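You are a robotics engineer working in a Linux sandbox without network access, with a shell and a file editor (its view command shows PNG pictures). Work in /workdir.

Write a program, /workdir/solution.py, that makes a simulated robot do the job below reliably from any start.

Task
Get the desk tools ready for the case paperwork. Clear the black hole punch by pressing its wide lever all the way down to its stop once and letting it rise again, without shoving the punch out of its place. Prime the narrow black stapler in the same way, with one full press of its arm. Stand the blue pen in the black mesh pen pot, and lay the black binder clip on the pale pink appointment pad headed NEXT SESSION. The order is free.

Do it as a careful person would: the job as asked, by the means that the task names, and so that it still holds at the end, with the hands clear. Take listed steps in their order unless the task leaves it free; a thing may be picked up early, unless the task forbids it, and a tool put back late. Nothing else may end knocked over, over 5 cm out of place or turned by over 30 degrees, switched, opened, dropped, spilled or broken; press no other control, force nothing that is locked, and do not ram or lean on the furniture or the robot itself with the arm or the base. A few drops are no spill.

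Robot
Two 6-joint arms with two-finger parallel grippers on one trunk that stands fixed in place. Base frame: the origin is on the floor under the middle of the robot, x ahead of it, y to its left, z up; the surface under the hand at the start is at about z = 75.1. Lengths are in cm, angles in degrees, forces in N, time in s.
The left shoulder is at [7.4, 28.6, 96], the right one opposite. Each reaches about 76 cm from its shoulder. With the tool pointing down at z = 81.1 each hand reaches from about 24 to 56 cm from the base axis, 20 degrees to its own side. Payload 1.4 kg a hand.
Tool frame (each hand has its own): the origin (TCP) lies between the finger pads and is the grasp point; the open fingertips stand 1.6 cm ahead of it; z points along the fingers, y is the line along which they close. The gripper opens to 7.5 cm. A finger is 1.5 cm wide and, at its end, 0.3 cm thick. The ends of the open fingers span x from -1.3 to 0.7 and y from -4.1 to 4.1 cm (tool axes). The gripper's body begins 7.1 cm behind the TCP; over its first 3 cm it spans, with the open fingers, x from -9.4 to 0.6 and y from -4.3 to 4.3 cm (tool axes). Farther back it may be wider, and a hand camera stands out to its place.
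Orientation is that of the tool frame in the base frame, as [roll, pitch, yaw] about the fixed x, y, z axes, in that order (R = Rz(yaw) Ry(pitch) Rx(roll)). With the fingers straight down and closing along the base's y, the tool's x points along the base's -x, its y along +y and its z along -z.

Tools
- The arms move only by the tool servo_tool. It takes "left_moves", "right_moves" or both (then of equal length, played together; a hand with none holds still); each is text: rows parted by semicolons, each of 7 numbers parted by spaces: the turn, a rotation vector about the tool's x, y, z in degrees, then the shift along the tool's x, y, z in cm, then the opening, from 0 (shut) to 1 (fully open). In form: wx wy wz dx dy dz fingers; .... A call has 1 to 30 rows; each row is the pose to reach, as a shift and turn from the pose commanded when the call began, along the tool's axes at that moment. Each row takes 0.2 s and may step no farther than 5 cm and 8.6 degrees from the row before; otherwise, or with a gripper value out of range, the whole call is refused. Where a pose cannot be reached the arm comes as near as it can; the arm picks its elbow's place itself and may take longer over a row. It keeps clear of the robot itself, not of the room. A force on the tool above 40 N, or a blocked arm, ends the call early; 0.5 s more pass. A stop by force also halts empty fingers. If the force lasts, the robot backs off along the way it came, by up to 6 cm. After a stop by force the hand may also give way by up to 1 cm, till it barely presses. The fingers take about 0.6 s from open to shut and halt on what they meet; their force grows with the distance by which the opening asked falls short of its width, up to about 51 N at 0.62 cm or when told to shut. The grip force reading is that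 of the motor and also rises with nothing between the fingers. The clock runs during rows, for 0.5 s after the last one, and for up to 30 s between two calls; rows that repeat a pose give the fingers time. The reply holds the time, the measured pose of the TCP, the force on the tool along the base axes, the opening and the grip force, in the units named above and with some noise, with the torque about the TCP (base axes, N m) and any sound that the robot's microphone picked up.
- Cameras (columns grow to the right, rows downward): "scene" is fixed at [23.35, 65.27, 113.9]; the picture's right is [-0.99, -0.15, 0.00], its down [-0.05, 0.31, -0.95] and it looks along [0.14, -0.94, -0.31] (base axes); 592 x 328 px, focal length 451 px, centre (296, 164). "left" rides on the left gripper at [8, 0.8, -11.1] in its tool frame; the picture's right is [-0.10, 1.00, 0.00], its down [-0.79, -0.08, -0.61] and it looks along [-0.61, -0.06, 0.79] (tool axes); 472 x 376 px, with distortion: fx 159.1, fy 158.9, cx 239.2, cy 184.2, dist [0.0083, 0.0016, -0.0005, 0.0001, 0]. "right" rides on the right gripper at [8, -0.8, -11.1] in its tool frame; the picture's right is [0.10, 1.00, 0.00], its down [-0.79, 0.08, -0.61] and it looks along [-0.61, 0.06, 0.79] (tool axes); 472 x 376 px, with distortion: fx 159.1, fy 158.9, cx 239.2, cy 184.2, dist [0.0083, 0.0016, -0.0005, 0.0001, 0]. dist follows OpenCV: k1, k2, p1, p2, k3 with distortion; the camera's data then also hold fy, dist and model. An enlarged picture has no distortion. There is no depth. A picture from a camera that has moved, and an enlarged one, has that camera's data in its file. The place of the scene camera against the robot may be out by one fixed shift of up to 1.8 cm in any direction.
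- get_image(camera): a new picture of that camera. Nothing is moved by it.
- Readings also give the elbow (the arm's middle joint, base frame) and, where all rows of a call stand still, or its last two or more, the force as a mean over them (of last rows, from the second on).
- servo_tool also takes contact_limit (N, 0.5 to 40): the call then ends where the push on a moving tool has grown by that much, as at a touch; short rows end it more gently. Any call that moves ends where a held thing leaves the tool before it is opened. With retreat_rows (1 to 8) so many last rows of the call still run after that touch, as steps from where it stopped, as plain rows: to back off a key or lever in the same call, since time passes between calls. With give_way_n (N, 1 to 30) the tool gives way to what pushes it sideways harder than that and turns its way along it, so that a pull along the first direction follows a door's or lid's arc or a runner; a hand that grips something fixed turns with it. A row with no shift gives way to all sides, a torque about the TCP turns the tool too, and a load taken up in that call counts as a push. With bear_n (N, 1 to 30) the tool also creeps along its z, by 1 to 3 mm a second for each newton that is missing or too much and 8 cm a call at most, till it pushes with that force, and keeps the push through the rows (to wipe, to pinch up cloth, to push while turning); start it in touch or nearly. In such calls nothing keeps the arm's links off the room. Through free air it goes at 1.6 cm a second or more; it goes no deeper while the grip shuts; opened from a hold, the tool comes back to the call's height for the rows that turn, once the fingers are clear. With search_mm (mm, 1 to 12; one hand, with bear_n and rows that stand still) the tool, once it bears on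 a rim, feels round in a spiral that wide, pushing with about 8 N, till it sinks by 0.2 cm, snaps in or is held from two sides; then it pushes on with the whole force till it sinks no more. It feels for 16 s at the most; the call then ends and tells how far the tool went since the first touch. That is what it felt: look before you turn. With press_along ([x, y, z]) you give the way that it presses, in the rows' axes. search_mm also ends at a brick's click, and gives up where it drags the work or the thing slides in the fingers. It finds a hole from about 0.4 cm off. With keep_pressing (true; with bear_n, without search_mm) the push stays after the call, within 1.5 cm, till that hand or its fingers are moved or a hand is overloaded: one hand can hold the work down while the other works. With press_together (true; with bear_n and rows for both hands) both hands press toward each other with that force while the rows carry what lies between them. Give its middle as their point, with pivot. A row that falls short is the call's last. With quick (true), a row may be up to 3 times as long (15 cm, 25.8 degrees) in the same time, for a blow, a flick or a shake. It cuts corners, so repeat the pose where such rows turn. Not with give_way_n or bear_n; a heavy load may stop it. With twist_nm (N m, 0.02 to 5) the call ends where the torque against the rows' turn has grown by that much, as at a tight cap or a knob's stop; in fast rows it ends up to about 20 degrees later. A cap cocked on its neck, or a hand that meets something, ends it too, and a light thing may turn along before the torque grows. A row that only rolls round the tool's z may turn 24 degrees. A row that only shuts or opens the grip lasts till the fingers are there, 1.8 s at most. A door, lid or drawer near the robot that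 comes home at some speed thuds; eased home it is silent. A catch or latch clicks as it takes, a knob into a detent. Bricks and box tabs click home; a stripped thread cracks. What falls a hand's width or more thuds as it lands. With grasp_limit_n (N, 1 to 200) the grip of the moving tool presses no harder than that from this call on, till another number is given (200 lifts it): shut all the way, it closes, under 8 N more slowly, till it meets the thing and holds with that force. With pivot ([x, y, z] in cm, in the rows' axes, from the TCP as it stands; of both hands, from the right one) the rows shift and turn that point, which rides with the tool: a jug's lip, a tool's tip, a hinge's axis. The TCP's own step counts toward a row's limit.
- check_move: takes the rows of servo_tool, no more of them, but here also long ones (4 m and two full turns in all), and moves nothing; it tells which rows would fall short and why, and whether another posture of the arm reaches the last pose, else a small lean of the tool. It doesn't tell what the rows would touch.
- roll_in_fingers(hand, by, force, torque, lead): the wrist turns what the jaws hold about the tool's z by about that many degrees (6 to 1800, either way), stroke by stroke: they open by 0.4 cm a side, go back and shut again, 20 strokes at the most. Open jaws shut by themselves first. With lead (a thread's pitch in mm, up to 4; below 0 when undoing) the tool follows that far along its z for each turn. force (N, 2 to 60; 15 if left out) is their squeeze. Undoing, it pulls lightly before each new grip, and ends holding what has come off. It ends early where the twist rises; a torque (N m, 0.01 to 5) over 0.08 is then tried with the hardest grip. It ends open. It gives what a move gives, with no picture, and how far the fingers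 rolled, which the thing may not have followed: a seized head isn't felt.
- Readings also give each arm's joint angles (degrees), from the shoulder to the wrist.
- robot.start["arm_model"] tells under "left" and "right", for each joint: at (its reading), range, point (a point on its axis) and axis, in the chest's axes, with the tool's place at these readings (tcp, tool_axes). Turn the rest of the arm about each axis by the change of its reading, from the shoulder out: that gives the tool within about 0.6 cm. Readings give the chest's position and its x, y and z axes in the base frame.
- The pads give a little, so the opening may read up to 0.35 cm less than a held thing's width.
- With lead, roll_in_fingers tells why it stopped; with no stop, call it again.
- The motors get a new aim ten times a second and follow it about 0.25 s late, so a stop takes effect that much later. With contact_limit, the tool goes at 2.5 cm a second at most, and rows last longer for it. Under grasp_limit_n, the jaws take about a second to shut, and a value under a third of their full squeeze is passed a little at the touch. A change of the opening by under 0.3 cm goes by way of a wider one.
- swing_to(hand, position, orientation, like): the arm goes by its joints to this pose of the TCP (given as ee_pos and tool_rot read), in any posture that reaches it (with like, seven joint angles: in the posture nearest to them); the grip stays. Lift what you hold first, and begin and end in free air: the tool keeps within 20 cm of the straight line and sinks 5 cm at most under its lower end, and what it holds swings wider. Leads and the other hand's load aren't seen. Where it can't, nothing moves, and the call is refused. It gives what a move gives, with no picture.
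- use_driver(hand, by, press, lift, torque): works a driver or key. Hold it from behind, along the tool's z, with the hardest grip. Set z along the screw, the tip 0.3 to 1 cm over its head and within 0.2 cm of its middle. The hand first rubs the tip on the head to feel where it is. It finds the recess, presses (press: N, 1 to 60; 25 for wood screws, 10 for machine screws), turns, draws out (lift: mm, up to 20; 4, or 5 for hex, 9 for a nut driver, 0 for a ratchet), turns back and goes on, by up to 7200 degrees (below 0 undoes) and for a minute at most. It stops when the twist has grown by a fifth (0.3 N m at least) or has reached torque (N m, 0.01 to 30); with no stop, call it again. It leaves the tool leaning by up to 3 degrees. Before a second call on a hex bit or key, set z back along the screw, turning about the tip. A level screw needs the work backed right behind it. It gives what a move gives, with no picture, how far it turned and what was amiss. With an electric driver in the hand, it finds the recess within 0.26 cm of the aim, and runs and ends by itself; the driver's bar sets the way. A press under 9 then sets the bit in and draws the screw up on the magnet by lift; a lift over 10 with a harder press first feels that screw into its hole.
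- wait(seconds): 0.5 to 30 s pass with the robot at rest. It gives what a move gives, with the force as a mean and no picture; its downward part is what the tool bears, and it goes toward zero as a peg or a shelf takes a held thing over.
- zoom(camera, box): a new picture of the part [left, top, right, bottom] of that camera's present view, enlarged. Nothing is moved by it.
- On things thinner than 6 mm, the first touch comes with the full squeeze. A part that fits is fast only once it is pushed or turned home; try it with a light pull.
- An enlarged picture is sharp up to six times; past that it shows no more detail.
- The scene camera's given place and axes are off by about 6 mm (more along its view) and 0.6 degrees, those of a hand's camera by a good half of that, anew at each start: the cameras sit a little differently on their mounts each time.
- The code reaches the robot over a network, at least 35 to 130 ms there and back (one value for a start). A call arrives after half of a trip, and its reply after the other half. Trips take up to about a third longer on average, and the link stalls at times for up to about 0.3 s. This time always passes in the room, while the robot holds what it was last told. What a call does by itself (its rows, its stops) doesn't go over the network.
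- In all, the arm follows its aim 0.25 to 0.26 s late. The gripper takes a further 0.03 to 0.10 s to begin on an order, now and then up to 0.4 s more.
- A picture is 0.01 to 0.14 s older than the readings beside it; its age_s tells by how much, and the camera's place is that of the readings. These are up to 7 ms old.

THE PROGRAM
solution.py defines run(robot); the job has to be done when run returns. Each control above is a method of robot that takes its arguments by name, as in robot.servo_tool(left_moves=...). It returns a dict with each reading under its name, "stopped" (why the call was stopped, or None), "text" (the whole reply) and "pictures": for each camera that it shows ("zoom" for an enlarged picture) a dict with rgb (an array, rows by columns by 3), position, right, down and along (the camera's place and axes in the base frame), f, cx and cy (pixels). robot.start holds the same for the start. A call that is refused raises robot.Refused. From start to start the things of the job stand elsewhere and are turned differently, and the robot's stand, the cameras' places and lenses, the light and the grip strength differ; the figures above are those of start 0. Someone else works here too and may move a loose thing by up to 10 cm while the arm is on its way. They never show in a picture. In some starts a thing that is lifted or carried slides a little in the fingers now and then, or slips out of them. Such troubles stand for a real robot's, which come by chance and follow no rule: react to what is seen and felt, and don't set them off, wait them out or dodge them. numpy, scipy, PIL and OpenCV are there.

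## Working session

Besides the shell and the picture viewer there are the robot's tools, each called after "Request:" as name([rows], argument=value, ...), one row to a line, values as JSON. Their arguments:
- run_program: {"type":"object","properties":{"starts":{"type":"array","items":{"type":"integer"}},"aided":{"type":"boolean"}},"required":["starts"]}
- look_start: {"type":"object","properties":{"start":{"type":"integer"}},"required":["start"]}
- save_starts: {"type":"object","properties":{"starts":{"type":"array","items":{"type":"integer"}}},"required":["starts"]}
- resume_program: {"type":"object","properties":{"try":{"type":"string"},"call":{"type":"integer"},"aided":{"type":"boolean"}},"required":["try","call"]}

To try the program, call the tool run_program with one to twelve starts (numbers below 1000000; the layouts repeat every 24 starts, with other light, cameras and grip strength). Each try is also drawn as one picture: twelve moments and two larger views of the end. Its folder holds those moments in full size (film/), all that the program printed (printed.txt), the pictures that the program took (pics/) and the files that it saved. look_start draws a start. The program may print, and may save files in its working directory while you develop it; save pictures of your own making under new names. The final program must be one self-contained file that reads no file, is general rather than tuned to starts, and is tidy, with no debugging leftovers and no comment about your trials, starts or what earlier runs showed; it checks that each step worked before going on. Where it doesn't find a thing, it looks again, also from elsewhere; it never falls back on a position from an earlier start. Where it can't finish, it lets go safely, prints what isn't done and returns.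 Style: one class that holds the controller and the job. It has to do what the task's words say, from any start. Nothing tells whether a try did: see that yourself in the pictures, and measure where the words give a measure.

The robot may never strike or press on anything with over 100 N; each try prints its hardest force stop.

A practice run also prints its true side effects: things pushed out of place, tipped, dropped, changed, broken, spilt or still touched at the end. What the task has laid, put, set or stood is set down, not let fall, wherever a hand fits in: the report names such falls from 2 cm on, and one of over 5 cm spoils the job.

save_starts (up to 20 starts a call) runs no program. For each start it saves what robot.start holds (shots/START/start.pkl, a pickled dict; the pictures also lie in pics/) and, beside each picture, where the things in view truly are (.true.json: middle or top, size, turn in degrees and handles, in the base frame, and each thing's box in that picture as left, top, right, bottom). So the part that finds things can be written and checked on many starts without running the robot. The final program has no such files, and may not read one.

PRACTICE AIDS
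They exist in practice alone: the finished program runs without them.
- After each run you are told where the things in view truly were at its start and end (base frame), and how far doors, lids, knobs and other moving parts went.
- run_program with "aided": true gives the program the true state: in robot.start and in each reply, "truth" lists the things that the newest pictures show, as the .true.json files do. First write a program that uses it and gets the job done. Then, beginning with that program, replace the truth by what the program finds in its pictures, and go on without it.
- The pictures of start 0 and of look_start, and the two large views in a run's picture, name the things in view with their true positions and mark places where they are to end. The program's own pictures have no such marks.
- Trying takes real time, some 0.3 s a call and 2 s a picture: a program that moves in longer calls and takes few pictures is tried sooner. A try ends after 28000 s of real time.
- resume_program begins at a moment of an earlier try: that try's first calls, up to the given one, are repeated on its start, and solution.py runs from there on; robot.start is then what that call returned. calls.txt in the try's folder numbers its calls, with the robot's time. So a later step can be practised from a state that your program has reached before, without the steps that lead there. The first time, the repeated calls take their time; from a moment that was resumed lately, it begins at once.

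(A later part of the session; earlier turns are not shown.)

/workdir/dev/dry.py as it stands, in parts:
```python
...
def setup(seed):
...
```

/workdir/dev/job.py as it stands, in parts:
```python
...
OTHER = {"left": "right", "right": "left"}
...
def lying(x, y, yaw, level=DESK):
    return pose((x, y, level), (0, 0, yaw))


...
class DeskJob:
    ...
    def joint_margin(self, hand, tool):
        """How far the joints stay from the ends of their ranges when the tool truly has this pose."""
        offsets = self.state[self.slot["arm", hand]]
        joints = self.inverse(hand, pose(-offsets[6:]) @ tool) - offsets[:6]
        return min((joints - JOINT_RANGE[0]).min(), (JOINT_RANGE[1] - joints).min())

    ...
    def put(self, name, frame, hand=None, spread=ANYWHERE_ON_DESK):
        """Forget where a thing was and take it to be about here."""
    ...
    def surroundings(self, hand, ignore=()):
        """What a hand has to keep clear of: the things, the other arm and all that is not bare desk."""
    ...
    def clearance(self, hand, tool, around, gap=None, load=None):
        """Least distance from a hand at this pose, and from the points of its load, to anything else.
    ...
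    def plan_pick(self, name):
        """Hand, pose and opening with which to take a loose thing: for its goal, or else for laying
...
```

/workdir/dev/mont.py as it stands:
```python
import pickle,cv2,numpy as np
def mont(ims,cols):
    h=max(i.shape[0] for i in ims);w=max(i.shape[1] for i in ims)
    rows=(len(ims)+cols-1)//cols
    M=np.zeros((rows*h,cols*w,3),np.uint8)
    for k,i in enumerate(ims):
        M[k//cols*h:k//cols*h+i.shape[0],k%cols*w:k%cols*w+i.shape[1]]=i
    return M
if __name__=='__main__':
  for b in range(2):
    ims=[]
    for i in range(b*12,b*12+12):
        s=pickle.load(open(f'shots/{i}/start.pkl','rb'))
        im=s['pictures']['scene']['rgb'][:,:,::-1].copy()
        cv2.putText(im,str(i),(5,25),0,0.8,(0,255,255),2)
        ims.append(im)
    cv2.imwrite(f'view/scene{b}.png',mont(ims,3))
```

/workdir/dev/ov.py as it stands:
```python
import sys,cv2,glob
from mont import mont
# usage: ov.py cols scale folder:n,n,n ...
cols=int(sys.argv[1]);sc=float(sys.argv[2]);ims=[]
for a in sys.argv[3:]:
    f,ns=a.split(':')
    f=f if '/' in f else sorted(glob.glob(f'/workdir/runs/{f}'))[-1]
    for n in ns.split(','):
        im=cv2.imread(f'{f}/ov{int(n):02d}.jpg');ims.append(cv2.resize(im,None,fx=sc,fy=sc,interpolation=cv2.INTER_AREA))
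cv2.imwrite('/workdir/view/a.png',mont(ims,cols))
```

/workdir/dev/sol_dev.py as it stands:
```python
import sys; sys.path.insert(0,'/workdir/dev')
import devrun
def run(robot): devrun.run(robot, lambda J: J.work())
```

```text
truly, at the start (base frame, cm): hole punch lever middle [40.2, -8.5, 80.9], turned to -0.0 degrees (shut 0.0, open 16.0); stapler arm middle [27.3, -18.0, 79.2], turned to -0.0 degrees (shut 0.0, open 9.0); pen middle [46.0, 16.2, 75.6], turned 92.0 degrees; pen pot top [52.2, 3.8, 75.5], turned -71.0 degrees; binder clip middle [22.6, -2.5, 75.9], turned -40.0 degrees; appointment pad middle [66.2, -18.8, 75.5], turned -39.0 degrees; stapler middle [27.4, -17.9, 76.7], turned -135.0 degrees; hole punch middle [40.9, -9.3, 77.0], turned -135.0 degrees; green tapping pad middle [30.4, -37.5, 79.4], slid to -0.0 (shut 0.0, open 0.6); pen pot middle [52.2, 3.8, 80.0], turned -71.0 degrees; yellow tapping pad middle [25.5, -42.4, 79.4], slid to -0.0 (shut 0.0, open 0.6); counter pointer middle [33.5, -43.9, 78.9], turned to 0.0 degrees (shut 0.0, open 243.0); tap counter middle [28.3, -45.2, 76.9], turned -135.0 degrees; red tapping pad middle [20.5, -47.4, 79.4], slid to -0.0 (shut 0.0, open 0.6); ink pad middle [58.7, -32.3, 75.7], turned -135.0 degrees; zero button middle [26.5, -51.0, 79.3], slid to -0.0 (shut 0.0, open 0.6)
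truly, at the end (base frame, cm): hole punch lever middle [40.2, -8.5, 80.9], turned to -0.0 degrees (shut 0.0, open 16.0); stapler arm middle [27.3, -18.0, 79.2], turned to -0.0 degrees (shut 0.0, open 9.0); pen middle [52.5, 3.1, 81.4], turned -37.0 degrees; pen pot top [52.2, 3.8, 75.5], turned -71.0 degrees; binder clip middle [66.2, -19.5, 76.8], turned -78.0 degrees; appointment pad middle [66.2, -18.8, 75.5], turned -39.0 degrees; green tapping pad middle [30.4, -37.5, 79.4], slid to -0.0 (shut 0.0, open 0.6); yellow tapping pad middle [25.5, -42.4, 79.4], slid to -0.0 (shut 0.0, open 0.6); counter pointer middle [33.5, -43.9, 78.9], turned to 0.0 degrees (shut 0.0, open 243.0); red tapping pad middle [20.5, -47.4, 79.4], slid to -0.0 (shut 0.0, open 0.6); tap counter middle [28.3, -45.2, 76.9], turned -135.0 degrees; zero button middle [26.5, -51.0, 79.3], slid to -0.0 (shut 0.0, open 0.6); metronome weight middle [46.1, -57.4, 89.8], slid to -0.0 (shut -3.0, open 2.8); dial middle [13.8, -55.5, 79.9], turned to 0.0 degrees (shut 0.0, open 355.0); kitchen timer middle [13.8, -55.5, 76.8], turned -135.0 degrees; metronome catch middle [43.7, -57.0, 77.9], slid to 2.8 (shut 0.0, open 2.8)
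truly, parts that move: hole punch lever turns from 0 (shut) to 16 (open) degrees: -0 at the start, -0 to 16 on the way, -0 at the end; stapler arm turns from 0 (shut) to 9 (open) degrees: -0 at the start, -0 to 9 on the way, -0 at the end; green tapping pad slides from 0 (shut) to 6 (open) mm: -0 at the start, -0 to -0 on the way, -0 at the end; yellow tapping pad slides from 0 (shut) to 6 (open) mm: -0 at the start, -0 to -0 on the way, -0 at the end; counter pointer turns from 0 (shut) to 243 (open) degrees: 0 at the start, 0 to 0 on the way, 0 at the end; red tapping pad slides from 0 (shut) to 6 (open) mm: -0 at the start, -0 to -0 on the way, -0 at the end; zero button slides from 0 (shut) to 6 (open) mm: -0 at the start, -0 to -0 on the way, -0 at the end; metronome weight slides from -30 (shut) to 28 (open) mm: -0 at the start, -0 to -0 on the way, -0 at the end

start 282: the program ran to its end; ended at 235 s after 150 calls; force stops 0; side effects: none; picture: runs/022_start282/film.png
truly, at the start (base frame, cm): hole punch lever middle [44.6, -4.1, 80.9], turned to -0.0 degrees (shut 0.0, open 16.0); stapler arm middle [31.7, -13.6, 79.2], turned to -0.0 degrees (shut 0.0, open 9.0); pen middle [53.7, 14.4, 75.6], turned 60.0 degrees; pen pot top [55.4, 2.6, 75.5], turned 126.0 degrees; binder clip middle [27.0, 2.0, 75.9], turned -72.0 degrees; appointment pad middle [52.8, -17.5, 75.5], turned -28.0 degrees; stapler middle [31.8, -13.5, 76.7], turned -135.0 degrees; green tapping pad middle [30.4, -37.5, 79.4], slid to -0.0 (shut 0.0, open 0.6); hole punch middle [45.3, -4.9, 77.0], turned -135.0 degrees; pen pot middle [55.4, 2.6, 80.0], turned 126.0 degrees; yellow tapping pad middle [25.5, -42.4, 79.4], slid to -0.0 (shut 0.0, open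 0.6); counter pointer middle [33.5, -43.9, 78.9], turned to 0.0 degrees (shut 0.0, open 243.0); tap counter middle [28.3, -45.2, 76.9], turned -135.0 degrees; red tapping pad middle [20.5, -47.4, 79.4], slid to -0.0 (shut 0.0, open 0.6); ink pad middle [63.1, -27.9, 75.7], turned -135.0 degrees; hourglass middle [55.9, -46.0, 81.3], turned -135.0 degrees
truly, at the end (base frame, cm): hole punch lever middle [44.6, -4.1, 80.9], turned to -0.0 degrees (shut 0.0, open 16.0); stapler arm middle [31.7, -13.6, 79.2], turned to -0.0 degrees (shut 0.0, open 9.0); pen middle [57.3, 1.7, 82.1], turned -28.0 degrees; pen pot top [55.4, 2.6, 75.5], turned 126.0 degrees; binder clip middle [53.1, -17.8, 76.8], turned -75.0 degrees; appointment pad middle [52.8, -17.5, 75.5], turned -28.0 degrees; yellow tapping pad middle [25.5, -42.4, 79.4], slid to -0.0 (shut 0.0, open 0.6); green tapping pad middle [30.4, -37.5, 79.4], slid to -0.0 (shut 0.0, open 0.6); counter pointer middle [33.5, -43.9, 78.9], turned to 0.0 degrees (shut 0.0, open 243.0); red tapping pad middle [20.5, -47.4, 79.4], slid to -0.0 (shut 0.0, open 0.6); zero button middle [26.5, -51.0, 79.3], slid to -0.0 (shut 0.0, open 0.6); tap counter middle [28.3, -45.2, 76.9], turned -135.0 degrees; dial middle [13.8, -55.5, 79.9], turned to 0.0 degrees (shut 0.0, open 355.0); kitchen timer middle [13.8, -55.5, 76.8], turned -135.0 degrees; index card middle [29.0, -61.5, 75.2], turned -133.0 degrees; hourglass middle [55.9, -46.0, 81.3], turned -135.0 degrees
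truly, parts that move: hole punch lever turns from 0 (shut) to 16 (open) degrees: -0 at the start, -0 to 16 on the way, -0 at the end; stapler arm turns from 0 (shut) to 9 (open) degrees: -0 at the start, -0 to 9 on the way, -0 at the end; green tapping pad slides from 0 (shut) to 6 (open) mm: -0 at the start, -0 to -0 on the way, -0 at the end; yellow tapping pad slides from 0 (shut) to 6 (open) mm: -0 at the start, -0 to -0 on the way, -0 at the end; counter pointer turns from 0 (shut) to 243 (open) degrees: 0 at the start, 0 to 0 on the way, 0 at the end; red tapping pad slides from 0 (shut) to 6 (open) mm: -0 at the start, -0 to -0 on the way, -0 at the end; top desk drawer slides from 0 (shut) to 400 (open) mm: 0 at the start, 0 to 0 on the way, 0 at the end; zero button slides from 0 (shut) to 6 (open) mm: -0 at the start, -0 to -0 on the way, -0 at the end
```

```bash
cd /workdir; cp dev/job.py /tmp/job_022.py; cp -r src /tmp/src_022; cp dev/sol_dev.py solution.py
```

```text
(no output)
```

Request:
run_program(starts=[297,266,268], aided=true)

```text
start 297: the program ran to its end; ended at 357 s after 201 calls; force stops 0; side effects: none; picture: runs/023_start297/film.png
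truly, at the start (base frame, cm): hole punch lever middle [46.6, -2.1, 80.9], turned to -0.0 degrees (shut 0.0, open 16.0); stapler arm middle [33.7, -11.6, 79.2], turned to -0.0 degrees (shut 0.0, open 9.0); pen middle [62.9, 20.9, 75.6], turned -150.0 degrees; pen pot top [49.9, 14.3, 75.5], turned -19.0 degrees; binder clip middle [36.1, 6.0, 75.9], turned -178.0 degrees; appointment pad middle [64.1, -7.0, 75.5], turned -32.0 degrees; stapler middle [33.8, -11.5, 76.7], turned -135.0 degrees; pen pot middle [49.9, 14.3, 80.0], turned -19.0 degrees; hole punch middle [47.4, -2.8, 77.0], turned -135.0 degrees; green tapping pad middle [30.4, -37.5, 79.4], slid to -0.0 (shut 0.0, open 0.6); yellow tapping pad middle [25.5, -42.4, 79.4], slid to -0.0 (shut 0.0, open 0.6); counter pointer middle [33.5, -43.9, 78.9], turned to 0.0 degrees (shut 0.0, open 243.0); tap counter middle [28.3, -45.3, 76.9], turned -135.0 degrees
truly, at the end (base frame, cm): hole punch lever middle [46.7, -2.1, 80.9], turned to -0.0 degrees (shut 0.0, open 16.0); stapler arm middle [33.7, -11.6, 79.2], turned to -0.0 degrees (shut 0.0, open 9.0); pen middle [50.4, 14.8, 81.4], turned 173.0 degrees; pen pot top [49.8, 14.2, 75.5], turned -18.0 degrees; binder clip middle [63.3, -7.8, 76.8], turned 113.0 degrees; appointment pad middle [64.1, -7.0, 75.5], turned -32.0 degrees; yellow tapping pad middle [25.5, -42.4, 79.4], slid to -0.0 (shut 0.0, open 0.6); green tapping pad middle [30.4, -37.5, 79.4], slid to -0.0 (shut 0.0, open 0.6); counter pointer middle [33.5, -43.9, 78.9], turned to 0.0 degrees (shut 0.0, open 243.0); red tapping pad middle [20.5, -47.4, 79.4], slid to -0.0 (shut 0.0, open 0.6); zero button middle [26.5, -51.0, 79.3], slid to -0.0 (shut 0.0, open 0.6); tap counter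 middle [28.3, -45.3, 76.9], turned -135.0 degrees; dial middle [13.8, -55.5, 79.9], turned to 0.0 degrees (shut 0.0, open 355.0); kitchen timer middle [13.8, -55.5, 76.8], turned -135.0 degrees; metronome catch middle [43.7, -57.0, 77.9], slid to 2.8 (shut 0.0, open 2.8); index card middle [29.0, -61.5, 75.2], turned -133.0 degrees
truly, parts that move: hole punch lever turns from 0 (shut) to 16 (open) degrees: -0 at the start, -0 to 16 on the way, -0 at the end; stapler arm turns from 0 (shut) to 9 (open) degrees: -0 at the start, -0 to 9 on the way, -0 at the end; green tapping pad slides from 0 (shut) to 6 (open) mm: -0 at the start, -0 to -0 on the way, -0 at the end; yellow tapping pad slides from 0 (shut) to 6 (open) mm: -0 at the start, -0 to -0 on the way, -0 at the end; counter pointer turns from 0 (shut) to 243 (open) degrees: 0 at the start, 0 to 0 on the way, 0 at the end; top desk drawer slides from 0 (shut) to 400 (open) mm: 0 at the start, 0 to 0 on the way, 0 at the end; red tapping pad slides from 0 (shut) to 6 (open) mm: -0 at the start, -0 to -0 on the way, -0 at the end; zero button slides from 0 (shut) to 6 (open) mm: -0 at the start, -0 to -0 on the way, -0 at the end

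start 266: the program ran to its end; ended at 247 s after 152 calls; force stops 0; side effects: none; picture: runs/023_start266/film.png
truly, at the start (base frame, cm): hole punch lever middle [38.7, -10.0, 80.9], turned to -0.0 degrees (shut 0.0, open 16.0); stapler arm middle [25.8, -19.5, 79.2], turned to -0.0 degrees (shut 0.0, open 9.0); pen middle [33.5, 6.2, 75.6], turned -88.0 degrees; pen pot top [54.2, 4.7, 75.5], turned -18.0 degrees; binder clip middle [22.1, -6.4, 75.9], turned -140.0 degrees; appointment pad middle [53.7, -18.6, 75.5], turned 141.0 degrees; stapler middle [25.9, -19.4, 76.7], turned -135.0 degrees; green tapping pad middle [30.4, -37.5, 79.4], slid to -0.0 (shut 0.0, open 0.6); hole punch middle [39.5, -10.7, 77.0], turned -135.0 degrees; yellow tapping pad middle [25.5, -42.4, 79.4], slid to -0.0 (shut 0.0, open 0.6); counter pointer middle [33.5, -43.9, 78.9], turned to 0.0 degrees (shut 0.0, open 243.0); tap counter middle [28.3, -45.3, 76.9], turned -135.0 degrees; pen pot middle [54.2, 4.7, 80.0], turned -18.0 degrees; red tapping pad middle [20.5, -47.4, 79.4], slid to -0.0 (shut 0.0, open 0.6); ink pad middle [57.2, -33.8, 75.7], turned -135.0 degrees; zero button middle [26.5, -51.0, 79.3], slid to -0.0 (shut 0.0, open 0.6)
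truly, at the end (base frame, cm): hole punch lever middle [38.7, -10.0, 80.9], turned to -0.0 degrees (shut 0.0, open 16.0); stapler arm middle [25.8, -19.5, 79.2], turned to -0.0 degrees (shut 0.0, open 9.0); pen middle [54.5, 5.2, 81.3], turned -138.0 degrees; pen pot top [54.2, 4.7, 75.5], turned -18.0 degrees; binder clip middle [53.9, -18.4, 76.8], turned -77.0 degrees; appointment pad middle [53.7, -18.6, 75.5], turned 141.0 degrees; yellow tapping pad middle [25.5, -42.4, 79.4], slid to -0.0 (shut 0.0, open 0.6); green tapping pad middle [30.4, -37.5, 79.4], slid to -0.0 (shut 0.0, open 0.6); counter pointer middle [33.5, -43.9, 78.9], turned to 0.0 degrees (shut 0.0, open 243.0); red tapping pad middle [20.5, -47.4, 79.4], slid to -0.0 (shut 0.0, open 0.6); zero button middle [26.5, -51.0, 79.3], slid to -0.0 (shut 0.0, open 0.6); tap counter middle [28.3, -45.3, 76.9], turned -135.0 degrees; metronome weight middle [46.1, -57.4, 89.8], slid to -0.0 (shut -3.0, open 2.8); dial middle [13.8, -55.5, 79.9], turned to 0.0 degrees (shut 0.0, open 355.0); kitchen timer middle [13.8, -55.5, 76.8], turned -135.0 degrees; stapler middle [25.9, -19.4, 76.7], turned -135.0 degrees
truly, parts that move: hole punch lever turns from 0 (shut) to 16 (open) degrees: -0 at the start, -0 to 16 on the way, -0 at the end; stapler arm turns from 0 (shut) to 9 (open) degrees: -0 at the start, -0 to 9 on the way, -0 at the end; green tapping pad slides from 0 (shut) to 6 (open) mm: -0 at the start, -0 to -0 on the way, -0 at the end; yellow tapping pad slides from 0 (shut) to 6 (open) mm: -0 at the start, -0 to -0 on the way, -0 at the end; counter pointer turns from 0 (shut) to 243 (open) degrees: 0 at the start, 0 to 0 on the way, 0 at the end; red tapping pad slides from 0 (shut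) to 6 (open) mm: -0 at the start, -0 to -0 on the way, -0 at the end; zero button slides from 0 (shut) to 6 (open) mm: -0 at the start, -0 to -0 on the way, -0 at the end; ink pad lid turns from 0 (shut) to 180 (open) degrees: 180 at the start, 180 to 180 on the way, 180 at the end

start 268: the program ran to its end; ended at 301 s after 181 calls; force stops 0; side effects: none; picture: runs/023_start268/film.png
truly, at the start (base frame, cm): hole punch lever middle [42.3, -5.9, 80.9], turned to -0.0 degrees (shut 0.0, open 16.0); stapler arm middle [29.3, -15.4, 79.2], turned to -0.0 degrees (shut 0.0, open 9.0); pen middle [53.8, 4.9, 75.6], turned 129.0 degrees; pen pot top [61.9, 9.9, 75.5], turned 131.0 degrees; binder clip middle [39.9, 8.3, 75.9], turned 132.0 degrees; appointment pad middle [62.4, -9.3, 75.5], turned -68.0 degrees; stapler middle [29.4, -15.3, 76.7], turned -135.0 degrees; hole punch middle [43.0, -6.6, 77.0], turned -135.0 degrees; green tapping pad middle [33.9, -41.0, 79.4], slid to -0.0 (shut 0.0, open 0.6); pen pot middle [61.9, 9.9, 80.0], turned 131.0 degrees; yellow tapping pad middle [29.0, -46.0, 79.4], slid to -0.0 (shut 0.0, open 0.6); ink pad middle [60.8, -29.7, 75.7], turned -135.0 degrees; counter pointer middle [37.0, -47.4, 78.9], turned to 0.0 degrees (shut 0.0, open 243.0); tap counter middle [31.8, -48.8, 76.9], turned -135.0 degrees; red tapping pad middle [24.0, -50.9, 79.4], slid to -0.0 (shut 0.0, open 0.6)
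truly, at the end (base frame, cm): hole punch lever middle [42.3, -5.9, 80.9], turned to -0.0 degrees (shut 0.0, open 16.0); stapler arm middle [29.3, -15.4, 79.2], turned to -0.0 degrees (shut 0.0, open 9.0); pen middle [62.4, 9.9, 81.3], turned 160.0 degrees; pen pot top [61.9, 9.9, 75.5], turned 131.0 degrees; binder clip middle [61.4, -9.8, 76.8], turned 112.0 degrees; appointment pad middle [62.4, -9.3, 75.5], turned -68.0 degrees; green tapping pad middle [33.9, -41.0, 79.4], slid to -0.0 (shut 0.0, open 0.6); yellow tapping pad middle [29.0, -46.0, 79.4], slid to -0.0 (shut 0.0, open 0.6); red tapping pad middle [24.0, -50.9, 79.4], slid to -0.0 (shut 0.0, open 0.6); counter pointer middle [37.0, -47.4, 78.9], turned to 0.0 degrees (shut 0.0, open 243.0); tap counter middle [31.8, -48.8, 76.9], turned -135.0 degrees; zero button middle [30.1, -54.5, 79.3], slid to -0.0 (shut 0.0, open 0.6); dial middle [17.3, -59.0, 79.9], turned to 0.0 degrees (shut 0.0, open 355.0); kitchen timer middle [17.3, -59.0, 76.8], turned -135.0 degrees; stapler middle [29.4, -15.3, 76.7], turned -135.0 degrees; index card middle [32.5, -65.1, 75.2], turned -133.0 degrees
truly, parts that move: hole punch lever turns from 0 (shut) to 16 (open) degrees: -0 at the start, -0 to 16 on the way, -0 at the end; stapler arm turns from 0 (shut) to 9 (open) degrees: -0 at the start, -0 to 9 on the way, -0 at the end; green tapping pad slides from 0 (shut) to 6 (open) mm: -0 at the start, -0 to -0 on the way, -0 at the end; yellow tapping pad slides from 0 (shut) to 6 (open) mm: -0 at the start, -0 to -0 on the way, -0 at the end; counter pointer turns from 0 (shut) to 243 (open) degrees: 0 at the start, 0 to 0 on the way, 0 at the end; red tapping pad slides from 0 (shut) to 6 (open) mm: -0 at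 the start, -0 to -0 on the way, -0 at the end; top desk drawer slides from 0 (shut) to 400 (open) mm: 0 at the start, 0 to 0 on the way, 0 at the end; zero button slides from 0 (shut) to 6 (open) mm: -0 at the start, -0 to -0 on the way, -0 at the end
```

```bash
cd /workdir; for s in 297 266 268; do echo == $s; sed -n '/> pick clip/,$p' runs/023_start$s/log.txt | grep -v "^  pic\|votes\|_is_home\|release_pose\|arm \[" | cut -c1-170; done
```

```text
== 297
> pick clip c68
  plan_pick clip right [36.04  7.58 77.13] heading -267 pitch 20 lean 0 [ 50.  51.  80.  35.  77. -41.] 1.2s o4.8 True
> find clip right c73
  plan_pick clip right [30.79  6.07 77.13] heading -259 pitch 20 lean 0 [ 54.  43.  95.  29.  76. -45.] 1.3s o4.8 True
77.19/2   lower c91 off [0.01 0.2  0.16] F [1.4, 1.5, 2.3]
  gap 3.12 grip [0.45 0.   1.97] angle 20 est [30.29  4.7  82.57] true [30.5, 3.8, 82.5] 2
> lay_clip c93
79.18/3   lower c101 off [0.1  0.04 0.32] F [-3.7, -2.0, 2.6]
> pick pen c106
  plan_pick pen left [58.62 19.23 76.85] heading 29 pitch 0 lean -27 [ 2. 68. 52. 45. 67. 35.] 2.5s o2.8 False
> find pen left c113
  plan_pick pen left [58.84 19.33 76.85] heading 29 pitch 0 lean -27 [ 2. 69. 49. 47. 67. 34.] 2.7s o2.8 False
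77.13/2   lower c130 off [ 0.13 -0.03  0.78] F [-6.3, -0.5, 1.6]
Trouble: the pen is not in the left hand.
> recover c131
> pick pen c133
  plan_pick pen left [66.44 23.74 76.95] heading 30 pitch 26 lean -27 [ 2. 62. 67. 11. 86. 41.] 4.6s o2.8 False
77.29/2   lower c148 off [ 0.07 -0.    0.84] F [-0.7, 0.6, 1.9]
> look_at_held_pen left c150
  gap 0.84 grip [4.24 0.05 0.07] angle 22 est [63.72 20.12 81.43] true [63.2, 19.3, 81.4] 175
  gap 0.84 grip [4.24 0.05 0.07] angle 22 est [63.72 20.12 81.43] true [63.2, 19.3, 81.4] 175
> set_aside left True c151
77.50/5   lower c157 off [-0.01 -0.03  0.62] F [-2.7, 2.4, 5.4]
> pick pen c159
  plan_pick pen left [33.88  3.89 76.79] heading -125 pitch -20 lean 0 [ 57.  48.  93.  47. 109. -67.] 0.3s o2.8 True
77.00/5   lower c172 off [ 0.16 -0.14  0.71] F [0.1, -1.0, 4.9]
> look_at_held_pen left c174
  gap 1.12 grip [4.74 0.11 3.45] angle -19 est [37.07  9.41 82.32] true [37.1, 9.4, 81.9] 178
  gap 1.12 grip [4.74 0.11 3.45] angle -19 est [37.07  9.41 82.32] true [37.1, 9.4, 81.9] 178
> stand_pen c175
> look_at_held_pen left right scene c180
  gap 1.12 grip [4.72 0.1  3.45] angle -20 est [49.96 14.51 95.66] true [50.1, 14.1, 95.6] 99
  lower c187 off [ 0.05 -0.06 -0.07] F [-0.2, 0.0, 1.2]
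cpu 33.184113415 calls 201
== 266
> pick clip c69
Trouble: no hand can take the clip to the pad.
> recover c69
> find pad c69
> find clip c72
> pick clip c75
  plan_pick clip right [20.03 -4.67 76.92] heading -50 pitch -5 lean -6 [ 49.  26. 128.  31.  84.  99.] 1.3s o4.8 True
77.29/8   lower c87 off [0.23 0.17 0.47] F [2.9, 0.0, 7.8]
  gap 3.17 grip [-0.32  0.    1.99] angle -5 est [25.08 -5.86 82.75] true [26.3, -6.2, 82.7] 3
> lay_clip c89
  lower c96 off [-0.34 -0.16 -0.09] F [2.8, 1.2, 1.6]
> pick pen c101
  plan_pick pen right [32.22 11.35 76.84] heading -268 pitch 5 lean -9 [ 62.  60.  62.  49.  95. -31.] 0.4s o2.8 True
77.33/4   lower c114 off [0.07 0.17 0.99] F [-3.4, -6.2, 3.7]
> look_at_held_pen right c116
  gap 1.12 grip [ 5.05 -0.1   2.77] angle -12 est [31.86  6.36 80.19] true [33.0, 5.6, 81.1] 15
  gap 1.12 grip [ 5.05 -0.1   2.77] angle -12 est [31.86  6.36 80.19] true [33.0, 5.6, 81.1] 15
> stand_pen c117
> look_at_held_pen right left scene c121
  gap 1.12 grip [ 5.28 -0.17  1.52] angle 1 est [52.59  4.82 95.57] true [53.4, 4.5, 95.4] 59
> look_at_held_pen right left scene c126
  gap 1.12 grip [ 5.29 -0.17  1.48] angle 2 est [54.13  5.97 95.12] true [55.0, 5.6, 95.0] 72
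  lower c137 off [-0.06 -0.11 -0.1 ] F [0.3, 0.8, 2.2]
cpu 24.220614039999997 calls 152
== 268
> pick clip c66
  plan_pick clip right [39.24  8.88 77.12] heading 41 pitch 25 lean 0 [50. 51. 80. 24. 94.  8.] 1.6s o4.8 True
77.21/4   lower c78 off [0.07 0.27 0.18] F [0.4, 0.5, 3.7]
  gap 3.13 grip [0.71 0.   1.88] angle 25 est [37.98  8.39 81.68] true [39.1, 7.9, 81.5] 3
> lay_clip c80
  lower c89 off [0.22 0.09 0.04] F [-4.7, -1.8, 1.8]
> pick pen c94
  plan_pick pen right [55.17  0.66 76.93] heading -51 pitch 10 lean 18 [30. 66. 53. 42. 97. 82.] 0.3s o2.8 True
> find pen right c103
  plan_pick pen right [53.6   7.22 76.89] heading -50 pitch -4 lean 27 [32. 68. 55. 31. 81. 83.] 0.4s o2.8 True
78.35/2   lower c126 off [0.53 0.36 1.96] F [-2.3, -1.2, 1.9]
Trouble: the right hand met something on its way down.
> recover c126
> pick pen c127
  plan_pick pen left [53.26  7.91 76.93] heading -51 pitch 10 lean 18 [ 31.  62.  60.  42. 103. -24.] 0.3s o2.8 True
77.32/5   lower c145 off [ 0.15 -0.05  0.89] F [1.5, -3.0, 4.7]
> look_at_held_pen left c147
  gap 0.97 grip [ 4.84 -0.03  3.21] angle -17 est [50.56 11.93 79.36] true [51.0, 12.5, 81.1] 37
  gap 0.97 grip [ 4.84 -0.03  3.21] angle -17 est [50.56 11.93 79.36] true [51.0, 12.5, 81.1] 37
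> stand_pen c148
> look_at_held_pen left right scene c153
  gap 0.97 grip [5.24 0.02 0.89] angle 9 est [59.33 10.35 96.47] true [60.4, 10.8, 96.3] 56
> look_at_held_pen left right scene c159
  gap 0.97 grip [5.4  0.02 0.92] angle 10 est [61.91  9.31 94.82] true [63.0, 9.8, 94.7] 75
  lower c167 off [ 0.07  0.   -0.02] F [-1.5, 0.2, 0.7]
cpu 18.648479112 calls 181
```

```bash
cd /workdir/dev; cat calls.py | head -20; echo; python3 calls.py 023_start297 125 132 pen | cut -c1-200; echo; python3 calls.py 023_start297 144 150 pen | cut -c1-200; echo; python3 calls.py 023_start268 118 127 pen | cut -c1-200; python3 calls.py 023_start268 141 147 pen | cut -c1-200
```

```text
import sys,pickle,numpy as np
s,c=pickle.load(open(f'/workdir/runs/{sys.argv[1]}/log.pkl','rb'))
for i in range(int(sys.argv[2])-1,min(int(sys.argv[3]),len(c))):
    n,k,r=c[i]
    T={t['name']:t for t in r.get('truth',[]) or []}
    tt=' '.join(f"{m[:4]}{T[m]['centre']}" for m in sys.argv[4:] for m in [{'clip':'binder clip'}.get(m,m)] if m in T)
    if n!='servo_tool': print(i+1,n,k.get('camera'),tt);continue
    h='left' if 'left_moves' in k else 'right';rows=k[h+'_moves'].split(';')
    print(i+1,f"t{r['clock']}",h[0],len(rows),np.round([float(x) for x in rows[-1].split()],1).tolist(),r[h+'_ee_pos'],'J',np.delete(r[h+'_joint angles'],2).round().tolist(),'F',r[h+'_ft_force'],'gap',r[h+'_finger_gap'],r['stopped'] or '',tt,[l for l in r['text'].split('\n') if any(w in l for w in('sound','short','reach','heard','left the','note'))])

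125 t208.6 l 2 [-0.0, -0.2, 0.2, -0.1, -0.2, -0.3, 0.4] [58.84, 19.12, 78.67] J [2.0, 68.0, 47.0, 50.0, 67.0, 38.0] F [5.2, 0.2, -1.0] gap 2.79  pen[62.9, 20.9, 75.6] []
126 t209.6 l 2 [-0.0, -0.1, 0.2, -0.1, -0.2, -0.3, 0.4] [58.74, 19.11, 78.66] J [2.0, 68.0, 47.0, 50.0, 67.0, 38.0] F [-0.7, -0.4, -2.0] gap 2.79  pen[62.9, 20.9, 75.6] []
127 t211.8 l 8 [0.2, -0.4, 0.3, -0.2, 0.9, 1.9, 0.4] [59.32, 19.12, 78.0] J [2.0, 69.0, 47.0, 48.0, 67.0, 38.0] F [-3.7, -1.4, 1.3] gap 2.79  pen[62.9, 20.9, 75.6] []
128 t213.3 l 5 [-0.5, 0.6, -0.2, 0.3, 0.5, 0.5, 0.4] [59.08, 19.11, 77.32] J [2.0, 69.0, 49.0, 47.0, 67.0, 38.0] F [-4.9, 0.1, 1.3] gap 2.79  pen[62.9, 20.9, 75.6] []
129 t214.9 l 5 [-0.5, 0.5, -0.2, 0.1, 0.4, 0.6, 0.4] [59.08, 19.1, 77.29] J [2.0, 69.0, 49.0, 47.0, 67.0, 38.0] F [-3.8, -0.6, 3.4] gap 2.77  pen[62.9, 20.9, 75.6] []
130 t216.1 l 3 [0.0, 0.0, 0.0, 0.0, -0.3, -0.6, 0.4] [59.04, 19.12, 77.32] J [2.0, 69.0, 49.0, 47.0, 67.0, 38.0] F [-6.3, -0.5, 1.6] gap 2.79  pen[62.9, 20.9, 75.6] []
131 t218.1 l 3 [0.0, 0.0, 0.0, 0.0, 0.0, 0.0, 0.0] [58.96, 19.19, 77.47] J [2.0, 70.0, 48.0, 48.0, 67.0, 38.0] F [-0.6, -0.1, 2.0] gap 0.09  pen[63.7, 19.4, 75.6] []
132 t219.5 l 3 [0.0, 0.0, 0.0, 0.0, 0.0, 0.0, 0.3] [58.92, 19.27, 77.26] J [2.0, 70.0, 48.0, 48.0, 68.0, 38.0] F [-3.4, -0.4, 1.6] gap 2.57  pen[63.7, 19.4, 75.6] []

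144 t242.2 l 8 [0.3, -0.4, 0.1, 0.7, 0.9, 1.7, 0.4] [67.93, 21.95, 78.42] J [4.0, 64.0, 60.0, 16.0, 87.0, 45.0] F [-5.0, 0.3, 1.7] gap 2.79  pen[63.7, 19.4, 75.6] []
145 t243.8 l 5 [-0.8, 0.8, 0.1, 0.6, 0.5, 0.3, 0.4] [67.83, 21.88, 78.05] J [4.0, 64.0, 60.0, 15.0, 87.0, 45.0] F [1.0, -0.6, 0.8] gap 2.79  pen[63.7, 19.4, 75.6] []
146 t245.3 l 5 [-0.6, 0.7, -0.0, 0.4, 0.5, 0.3, 0.4] [67.61, 21.96, 77.51] J [4.0, 65.0, 61.0, 15.0, 86.0, 45.0] F [-0.5, -0.2, 0.8] gap 2.79  pen[63.7, 19.4, 75.6] []
147 t247.0 l 5 [-0.3, 0.3, -0.1, 0.4, 0.4, 0.5, 0.4] [67.58, 21.88, 77.4] J [4.0, 65.0, 60.0, 15.0, 87.0, 45.0] F [-11.0, 1.1, 5.0] gap 2.79  pen[63.7, 19.4, 75.6] []
148 t248.2 l 3 [0.0, 0.0, 0.0, -0.3, -0.3, -0.5, 0.4] [67.59, 21.96, 77.48] J [4.0, 65.0, 60.0, 15.0, 87.0, 45.0] F [-0.7, 0.6, 1.9] gap 2.79  pen[63.7, 19.4, 75.6] []
149 t250.2 l 3 [0.0, 0.0, 0.0, 0.0, 0.0, 0.0, 0.0] [67.44, 21.96, 77.25] J [4.0, 65.0, 60.0, 16.0, 87.0, 45.0] F [-6.6, 1.1, 1.8] gap 0.84  pen[63.7, 19.3, 75.6] []
150 t253.0 l 11 [0.0, 0.0, -0.0, -3.3, -3.8, -6.2, 0.0] [66.99, 21.94, 83.0] J [4.0, 61.0, 54.0, 29.0, 87.0, 45.0] F [-0.4, 0.8, -2.0] gap 0.84  pen[63.2, 19.3, 81.4] []

118 t187.4 r 2 [-0.0, 0.0, -0.1, -0.1, 0.1, -0.2, 0.4] [54.71, 9.11, 81.01] J [32.0, 65.0, 54.0, 30.0, 81.0, 85.0] F [-6.4, -3.7, 0.8] gap 2.81  pen[52.0, 12.0, 75.6] []
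119 zoom right pen[52.0, 12.0, 75.6]
120 t188.7 r 2 [-0.2, -0.3, -0.0, -0.1, -0.5, 0.5, 0.4] [54.44, 8.85, 79.66] J [32.0, 65.0, 56.0, 27.0, 81.0, 85.0] F [7.9, 5.2, -0.8] gap 2.81  pen[52.0, 12.0, 75.6] []
121 t189.7 r 2 [-0.5, 0.0, -0.1, 0.2, 0.5, -0.4, 0.4] [54.34, 8.93, 79.58] J [32.0, 65.0, 56.0, 27.0, 81.0, 85.0] F [5.2, 1.9, -0.5] gap 2.81  pen[52.0, 12.0, 75.6] []
122 t190.7 r 2 [-0.6, -0.0, -0.0, 0.1, 0.5, -0.5, 0.4] [54.32, 8.95, 79.74] J [32.0, 65.0, 56.0, 27.0, 81.0, 85.0] F [2.1, 0.5, -3.2] gap 2.81  pen[52.0, 12.0, 75.6] []
123 t191.7 r 2 [-0.5, -0.0, -0.0, 0.0, 0.4, -0.3, 0.4] [54.43, 9.06, 80.17] J [32.0, 64.0, 56.0, 27.0, 81.0, 85.0] F [1.6, 0.4, -1.9] gap 2.81  pen[52.0, 12.0, 75.6] []
124 t193.9 r 8 [0.0, 0.1, 0.0, -0.3, -1.2, 2.1, 0.4] [55.04, 9.39, 80.1] J [32.0, 65.0, 57.0, 24.0, 81.0, 85.0] F [-0.9, 0.1, 0.9] gap 2.81  pen[52.0, 12.0, 75.6] []
125 t195.9 r 7 [2.0, 0.3, 0.3, 0.0, -1.0, 0.4, 0.4] [54.96, 9.41, 79.97] J [32.0, 65.0, 56.0, 25.0, 81.0, 85.0] F [-4.8, -2.2, 3.2] gap 2.81  pen[52.0, 12.0, 75.6] []
126 t197.2 r 3 [0.0, 0.0, 0.0, 0.1, 0.4, -0.6, 0.4] [54.89, 9.32, 79.94] J [32.0, 65.0, 56.0, 25.0, 81.0, 85.0] F [-2.3, -1.2, 1.9] gap 2.81  pen[51.9, 12.0, 75.6] []
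127 t200.0 r 11 [-0.0, -0.1, 0.1, 0.7, 4.3, -6.5, 0.4] [54.34, 8.96, 85.36] J [32.0, 62.0, 47.0, 40.0, 81.0, 85.0] F [1.2, 0.2, -2.6] gap 2.81  pen[51.8, 11.9, 75.7] []
141 t226.2 l 2 [-0.1, 0.0, -0.0, -0.0, 0.1, -0.1, 0.4] [54.48, 6.9, 79.2] J [32.0, 62.0, 56.0, 43.0, 104.0, -23.0] F [-2.3, 1.7, 0.5] gap 2.78  pen[51.8, 11.9, 75.7] []
142 t227.2 l 2 [-0.1, -0.2, 0.0, -0.1, 0.1, -0.1, 0.4] [54.53, 6.9, 79.27] J [32.0, 62.0, 56.0, 44.0, 104.0, -23.0] F [-1.5, 0.1, 1.0] gap 2.78  pen[51.8, 11.9, 75.7] []
143 t229.4 l 8 [-0.0, -0.2, 0.0, 0.4, -0.8, 2.2, 0.4] [54.71, 6.74, 77.83] J [32.0, 63.0, 57.0, 41.0, 104.0, -23.0] F [-2.6, 1.0, 3.2] gap 2.78  pen[51.8, 11.9, 75.7] []
144 t231.0 l 5 [0.2, 0.2, 0.2, 0.3, -0.3, 0.7, 0.4] [54.72, 6.78, 77.81] J [32.0, 63.0, 57.0, 40.0, 105.0, -23.0] F [4.6, -4.0, 6.5] gap 2.78  pen[51.8, 11.9, 75.7] []
145 t232.2 l 3 [0.0, 0.0, 0.0, -0.2, 0.2, -0.6, 0.4] [54.71, 6.81, 77.86] J [32.0, 63.0, 57.0, 40.0, 105.0, -23.0] F [1.5, -3.0, 4.7] gap 2.78  pen[51.8, 11.9, 75.7] []
146 t234.4 l 3 [0.0, 0.0, 0.0, 0.0, 0.0, 0.0, 0.0] [54.62, 6.73, 77.66] J [32.0, 63.0, 57.0, 40.0, 104.0, -23.0] F [-3.3, 0.9, 3.0] gap 0.97  pen[51.8, 11.9, 75.7] []
147 t237.2 l 11 [-0.0, -0.0, 0.0, -1.6, 2.7, -7.3, 0.0] [53.95, 7.31, 83.02] J [32.0, 60.0, 51.0, 52.0, 104.0, -23.0] F [-0.4, 0.0, -2.5] gap 0.97  pen[51.0, 12.5, 81.1] []
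```

```bash
cd /workdir/dev; cat > t42.py <<'EOF'
import sys
B=sys.argv[1:];sys.argv=sys.argv[:1]
exec(open('/workdir/dev/dry.py').read())
for L in map(int,B):
    J,P,_=setup(L);c0=P['clip'].copy();out=[]
    for dx in (-1.5,-1,-0.5,0,0.5):
      row=[]
      for da in (-6,0,6):
        J.put('clip',lying(*(c0+(dx,0,da))));J.put('pad',lying(*P['pad']))
        try:
            h,t,o=J.plan_pick('clip');ar=J.surroundings(h,('clip',OTHER[h]))
            row.append(f"{h[0]}{'W' if o<3 else 'B'}{'' if J.things['clip'].direct else 's'} p{np.degrees(np.arcsin(-t[2,0])):.0f} l{np.degrees(np.arcsin(t[2,1])):.0f} r{J.clearance(h,t,ar,o):.1f} m{J.joint_margin(h,t):.0f}")
        except RuntimeError: row.append('NONE')
      print(L,c0.round(1),dx,row,flush=True)
EOF
(OMP_NUM_THREADS=1 python3 t42.py 2 16 > /tmp/a.txt 2>&1 & OMP_NUM_THREADS=1 python3 t42.py 0 17 > /tmp/b.txt 2>&1; wait); cat /tmp/a.txt /tmp/b.txt; grep "^  pic" ../runs/023_start266/log.txt | grep -o "c[0-9]* [a-z]* f[0-9]*:\|clip [^|]*" | paste -sd' ' | fold -w 220 | head; tail -3 ../runs/023_start266/log.txt
```

```text
2 [ 21.1  -5.3 -50. ] -1.5 ['rW p25 l8 r0.6 m41', 'rB p-10 l-6 r0.5 m22', 'rW p25 l8 r0.5 m29']
2 [ 21.1  -5.3 -50. ] -1 ['rW p25 l8 r1.1 m41', 'rB p-10 l-6 r1.0 m23', 'rB p-10 l-6 r1.3 m28']
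2 [ 21.1  -5.3 -50. ] -0.5 ['rB p-5 l-6 r0.9 m15', 'rB p-5 l-6 r1.1 m20', 'rB p-10 l0 r1.3 m29']
2 [ 21.1  -5.3 -50. ] 0 ['rB p-5 l-6 r1.4 m15', 'rB p-5 l-6 r1.6 m21', 'rB p-5 l-6 r1.5 m27']
2 [ 21.1  -5.3 -50. ] 0.5 ['rB p-5 l0 r1.3 m15', 'rB p-5 l0 r1.5 m21', 'rB p-5 l0 r1.4 m27']
16 [21.6 -3.6 50. ] -1.5 ['rBs p-15 l0 r1.2 m36', 'rWs p-10 l0 r2.2 m37', 'rWs p-10 l0 r2.2 m37']
16 [21.6 -3.6 50. ] -1 ['rBs p-15 l0 r1.7 m35', 'rBs p-15 l0 r1.3 m35', 'rWs p-10 l0 r2.2 m37']
16 [21.6 -3.6 50. ] -0.5 ['rBs p-10 l0 r1.8 m42', 'rBs p-15 l0 r1.7 m34', 'rBs p-15 l0 r1.5 m34']
16 [21.6 -3.6 50. ] 0 ['rBs p-10 l0 r2.3 m41', 'rBs p-10 l6 r2.5 m42', 'rBs p-10 l6 r2.2 m41']
16 [21.6 -3.6 50. ] 0.5 ['rBs p-10 l0 r2.4 m41', 'rBs p-10 l0 r2.5 m40', 'rBs p-10 l0 r2.1 m40']
0 [ 19.9  -6.5 222. ] -1.5 ['rBs p-20 l0 r0.7 m35', 'rBs p-20 l6 r0.6 m36', 'rBs p-20 l12 r0.6 m35']
0 [ 19.9  -6.5 222. ] -1 ['rBs p-20 l0 r0.8 m35', 'rBs p-20 l0 r0.8 m34', 'rBs p-20 l6 r0.8 m34']
0 [ 19.9  -6.5 222. ] -0.5 ['rB p-10 l6 r1.4 m49', 'rB p-10 l6 r1.0 m48', 'rB p-10 l6 r0.7 m47']
0 [ 19.9  -6.5 222. ] 0 ['rB p-10 l6 r1.9 m49', 'rB p-5 l6 r1.1 m54', 'rB p-5 l6 r0.8 m53']
0 [ 19.9  -6.5 222. ] 0.5 ['rB p-10 l0 r2.0 m45', 'rB p-5 l6 r1.4 m53', 'rB p-0 l6 r0.7 m52']
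17 [ 21.9   2.8 239. ] -1.5 ['rB p-5 l6 r1.0 m41', 'rB p-5 l6 r0.7 m40', 'rB p-5 l6 r0.5 m39']
17 [ 21.9   2.8 239. ] -1 ['rB p-5 l6 r1.5 m41', 'rB p-5 l6 r1.2 m40', 'rB p-5 l6 r1.0 m39']
17 [ 21.9   2.8 239. ] -0.5 ['rB p-5 l6 r1.9 m40', 'rB p-5 l6 r1.7 m39', 'rB p-5 l6 r1.5 m38']
17 [ 21.9   2.8 239. ] 0 ['rB p-5 l0 r1.8 m38', 'rB p-5 l6 r2.2 m39', 'rB p-5 l6 r2.0 m38']
17 [ 21.9   2.8 239. ] 0.5 ['rB p-5 l6 r2.5 m39', 'rB p-5 l0 r2.1 m38', 'rB p-5 l6 r2.5 m37']
c1 left f526: c2 left f159: c4 left f637: c5 left f637: c7 left f640: clip 0.72 [4.2 -12.8 7] c9 left f159: clip 0.80 [4.3 -12.1 6] c11 left f637: c12 left f637: c14 left f159: c17 left f159: c18 left f426: c20 right f50
8: c21 right f159: c23 right f159: c25 right f159: c27 right f159: c30 right f361: c33 right f264: c45 right f356: c48 right f378: c53 right f290: c69 right f381: c71 right f159: c72 right f421: c74 right f159: c75 right
 f638: clip 0.99 [-1.2 0.4 0] c78 right f562: clip 0.98 [-1.4 0.3 1] c80 right f523: clip 0.91 [-1.5 0.5 1] c93 right f352: c100 right f423: clip 0.93 [-0.9 0.6 1] c101 right f637: clip 0.95 [-0.9 0.6 1] c106 right f348:
 c109 right f301: c117 right f159: c121 left f637: c124 left f401: clip 0.97 [-0.7 0.5 1] c124 scene f1207: c124 right f159: c124 left f401: c124 scene f1207: c126 left f638: c129 left f404: clip 1.00 [-0.7 0.5 2] c129 s
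cene f1218: c129 right f159: c129 left f404: c136 left f159: clip 0.92 [-0.8 0.5 1] c143 left f454: c146 left f435: c150 right f425: clip 0.91 [-0.8 0.5 1] c151 right f637: clip 0.95 [-0.8 0.5 1]
left arm [ 0.21  0.68  0.93  2.44  2.34 -1.19  0.16 -0.03  0.63] mount [ 0.07  0.05  0.26  0.02 -0.02  0.13]
right arm [ 0.04  0.15  0.66  1.97 -1.19 -2.51  0.11  0.24  0.27] mount [ 0.08  0.04  0.28 -0.   -0.22 -0.15]
cpu 24.220614039999997 calls 152
```

```bash
cd /workdir/dev; head -16 ../runs/023_start266/log.txt | cut -c1-200; python3 ov.py 2 0.5 '../runs/023_start266:2,3,4,5'
```

```text
> survey left c0
  pic0 c1 left f526: left 0.95
  pic1 c2 left f159: 
  pic2 c4 left f637: pot 0.88 [-1.8 0.9 0]
  pic3 c5 left f637: pen 0.88 [-1.5 0.2 1]
  pic4 c7 left f640: clip 0.72 [4.2 -12.8 7]
  pic5 c9 left f159: pot 1.00 [-1.6 1.5 0] | pen 0.83 [-1.3 0.8 1] | clip 0.80 [4.3 -12.1 6]
  pic6 c11 left f637: stapler 0.98 [-0.7 1.0 2]
  pic7 c12 left f637: pad 0.99 [-0.8 1.7 1]
  pic8 c14 left f159: stapler 0.96 [-1.1 0.8 1] | pot 0.98 [-1.5 1.0 0] | pad 1.00 [-1.1 1.4 1] | pen 0.83 [-1.2 0.7 -0]
  pic9 c17 left f159: stapler 0.84 [-1.1 0.7 1] | pot 0.98 [-1.5 1.0 0] | pad 1.00 [-1.1 1.3 1] | pen 0.74 [-1.2 0.7 -0]
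  pic10 c18 left f426: punch 0.73 [-1.4 0.9 1]
> survey right c19
  pic11 c20 right f508: right 0.90
  pic12 c21 right f159: punch 0.93 [-0.9 0.8 1] | stapler 0.99 [-0.7 0.6 1] | pad 0.98 [-0.7 1.2 1] | pen 0.94 [-0.8 0.5 -0]
  pic13 c23 right f159: punch 0.89 [-1.0 0.7 1] | stapler 1.00 [-0.8 0.5 1] | pot 0.77 [-1.1 0.7 0] | pad 1.00 [-0.8 1.1 1] | pen 0.79 [-0.8 0.5 -0]
```

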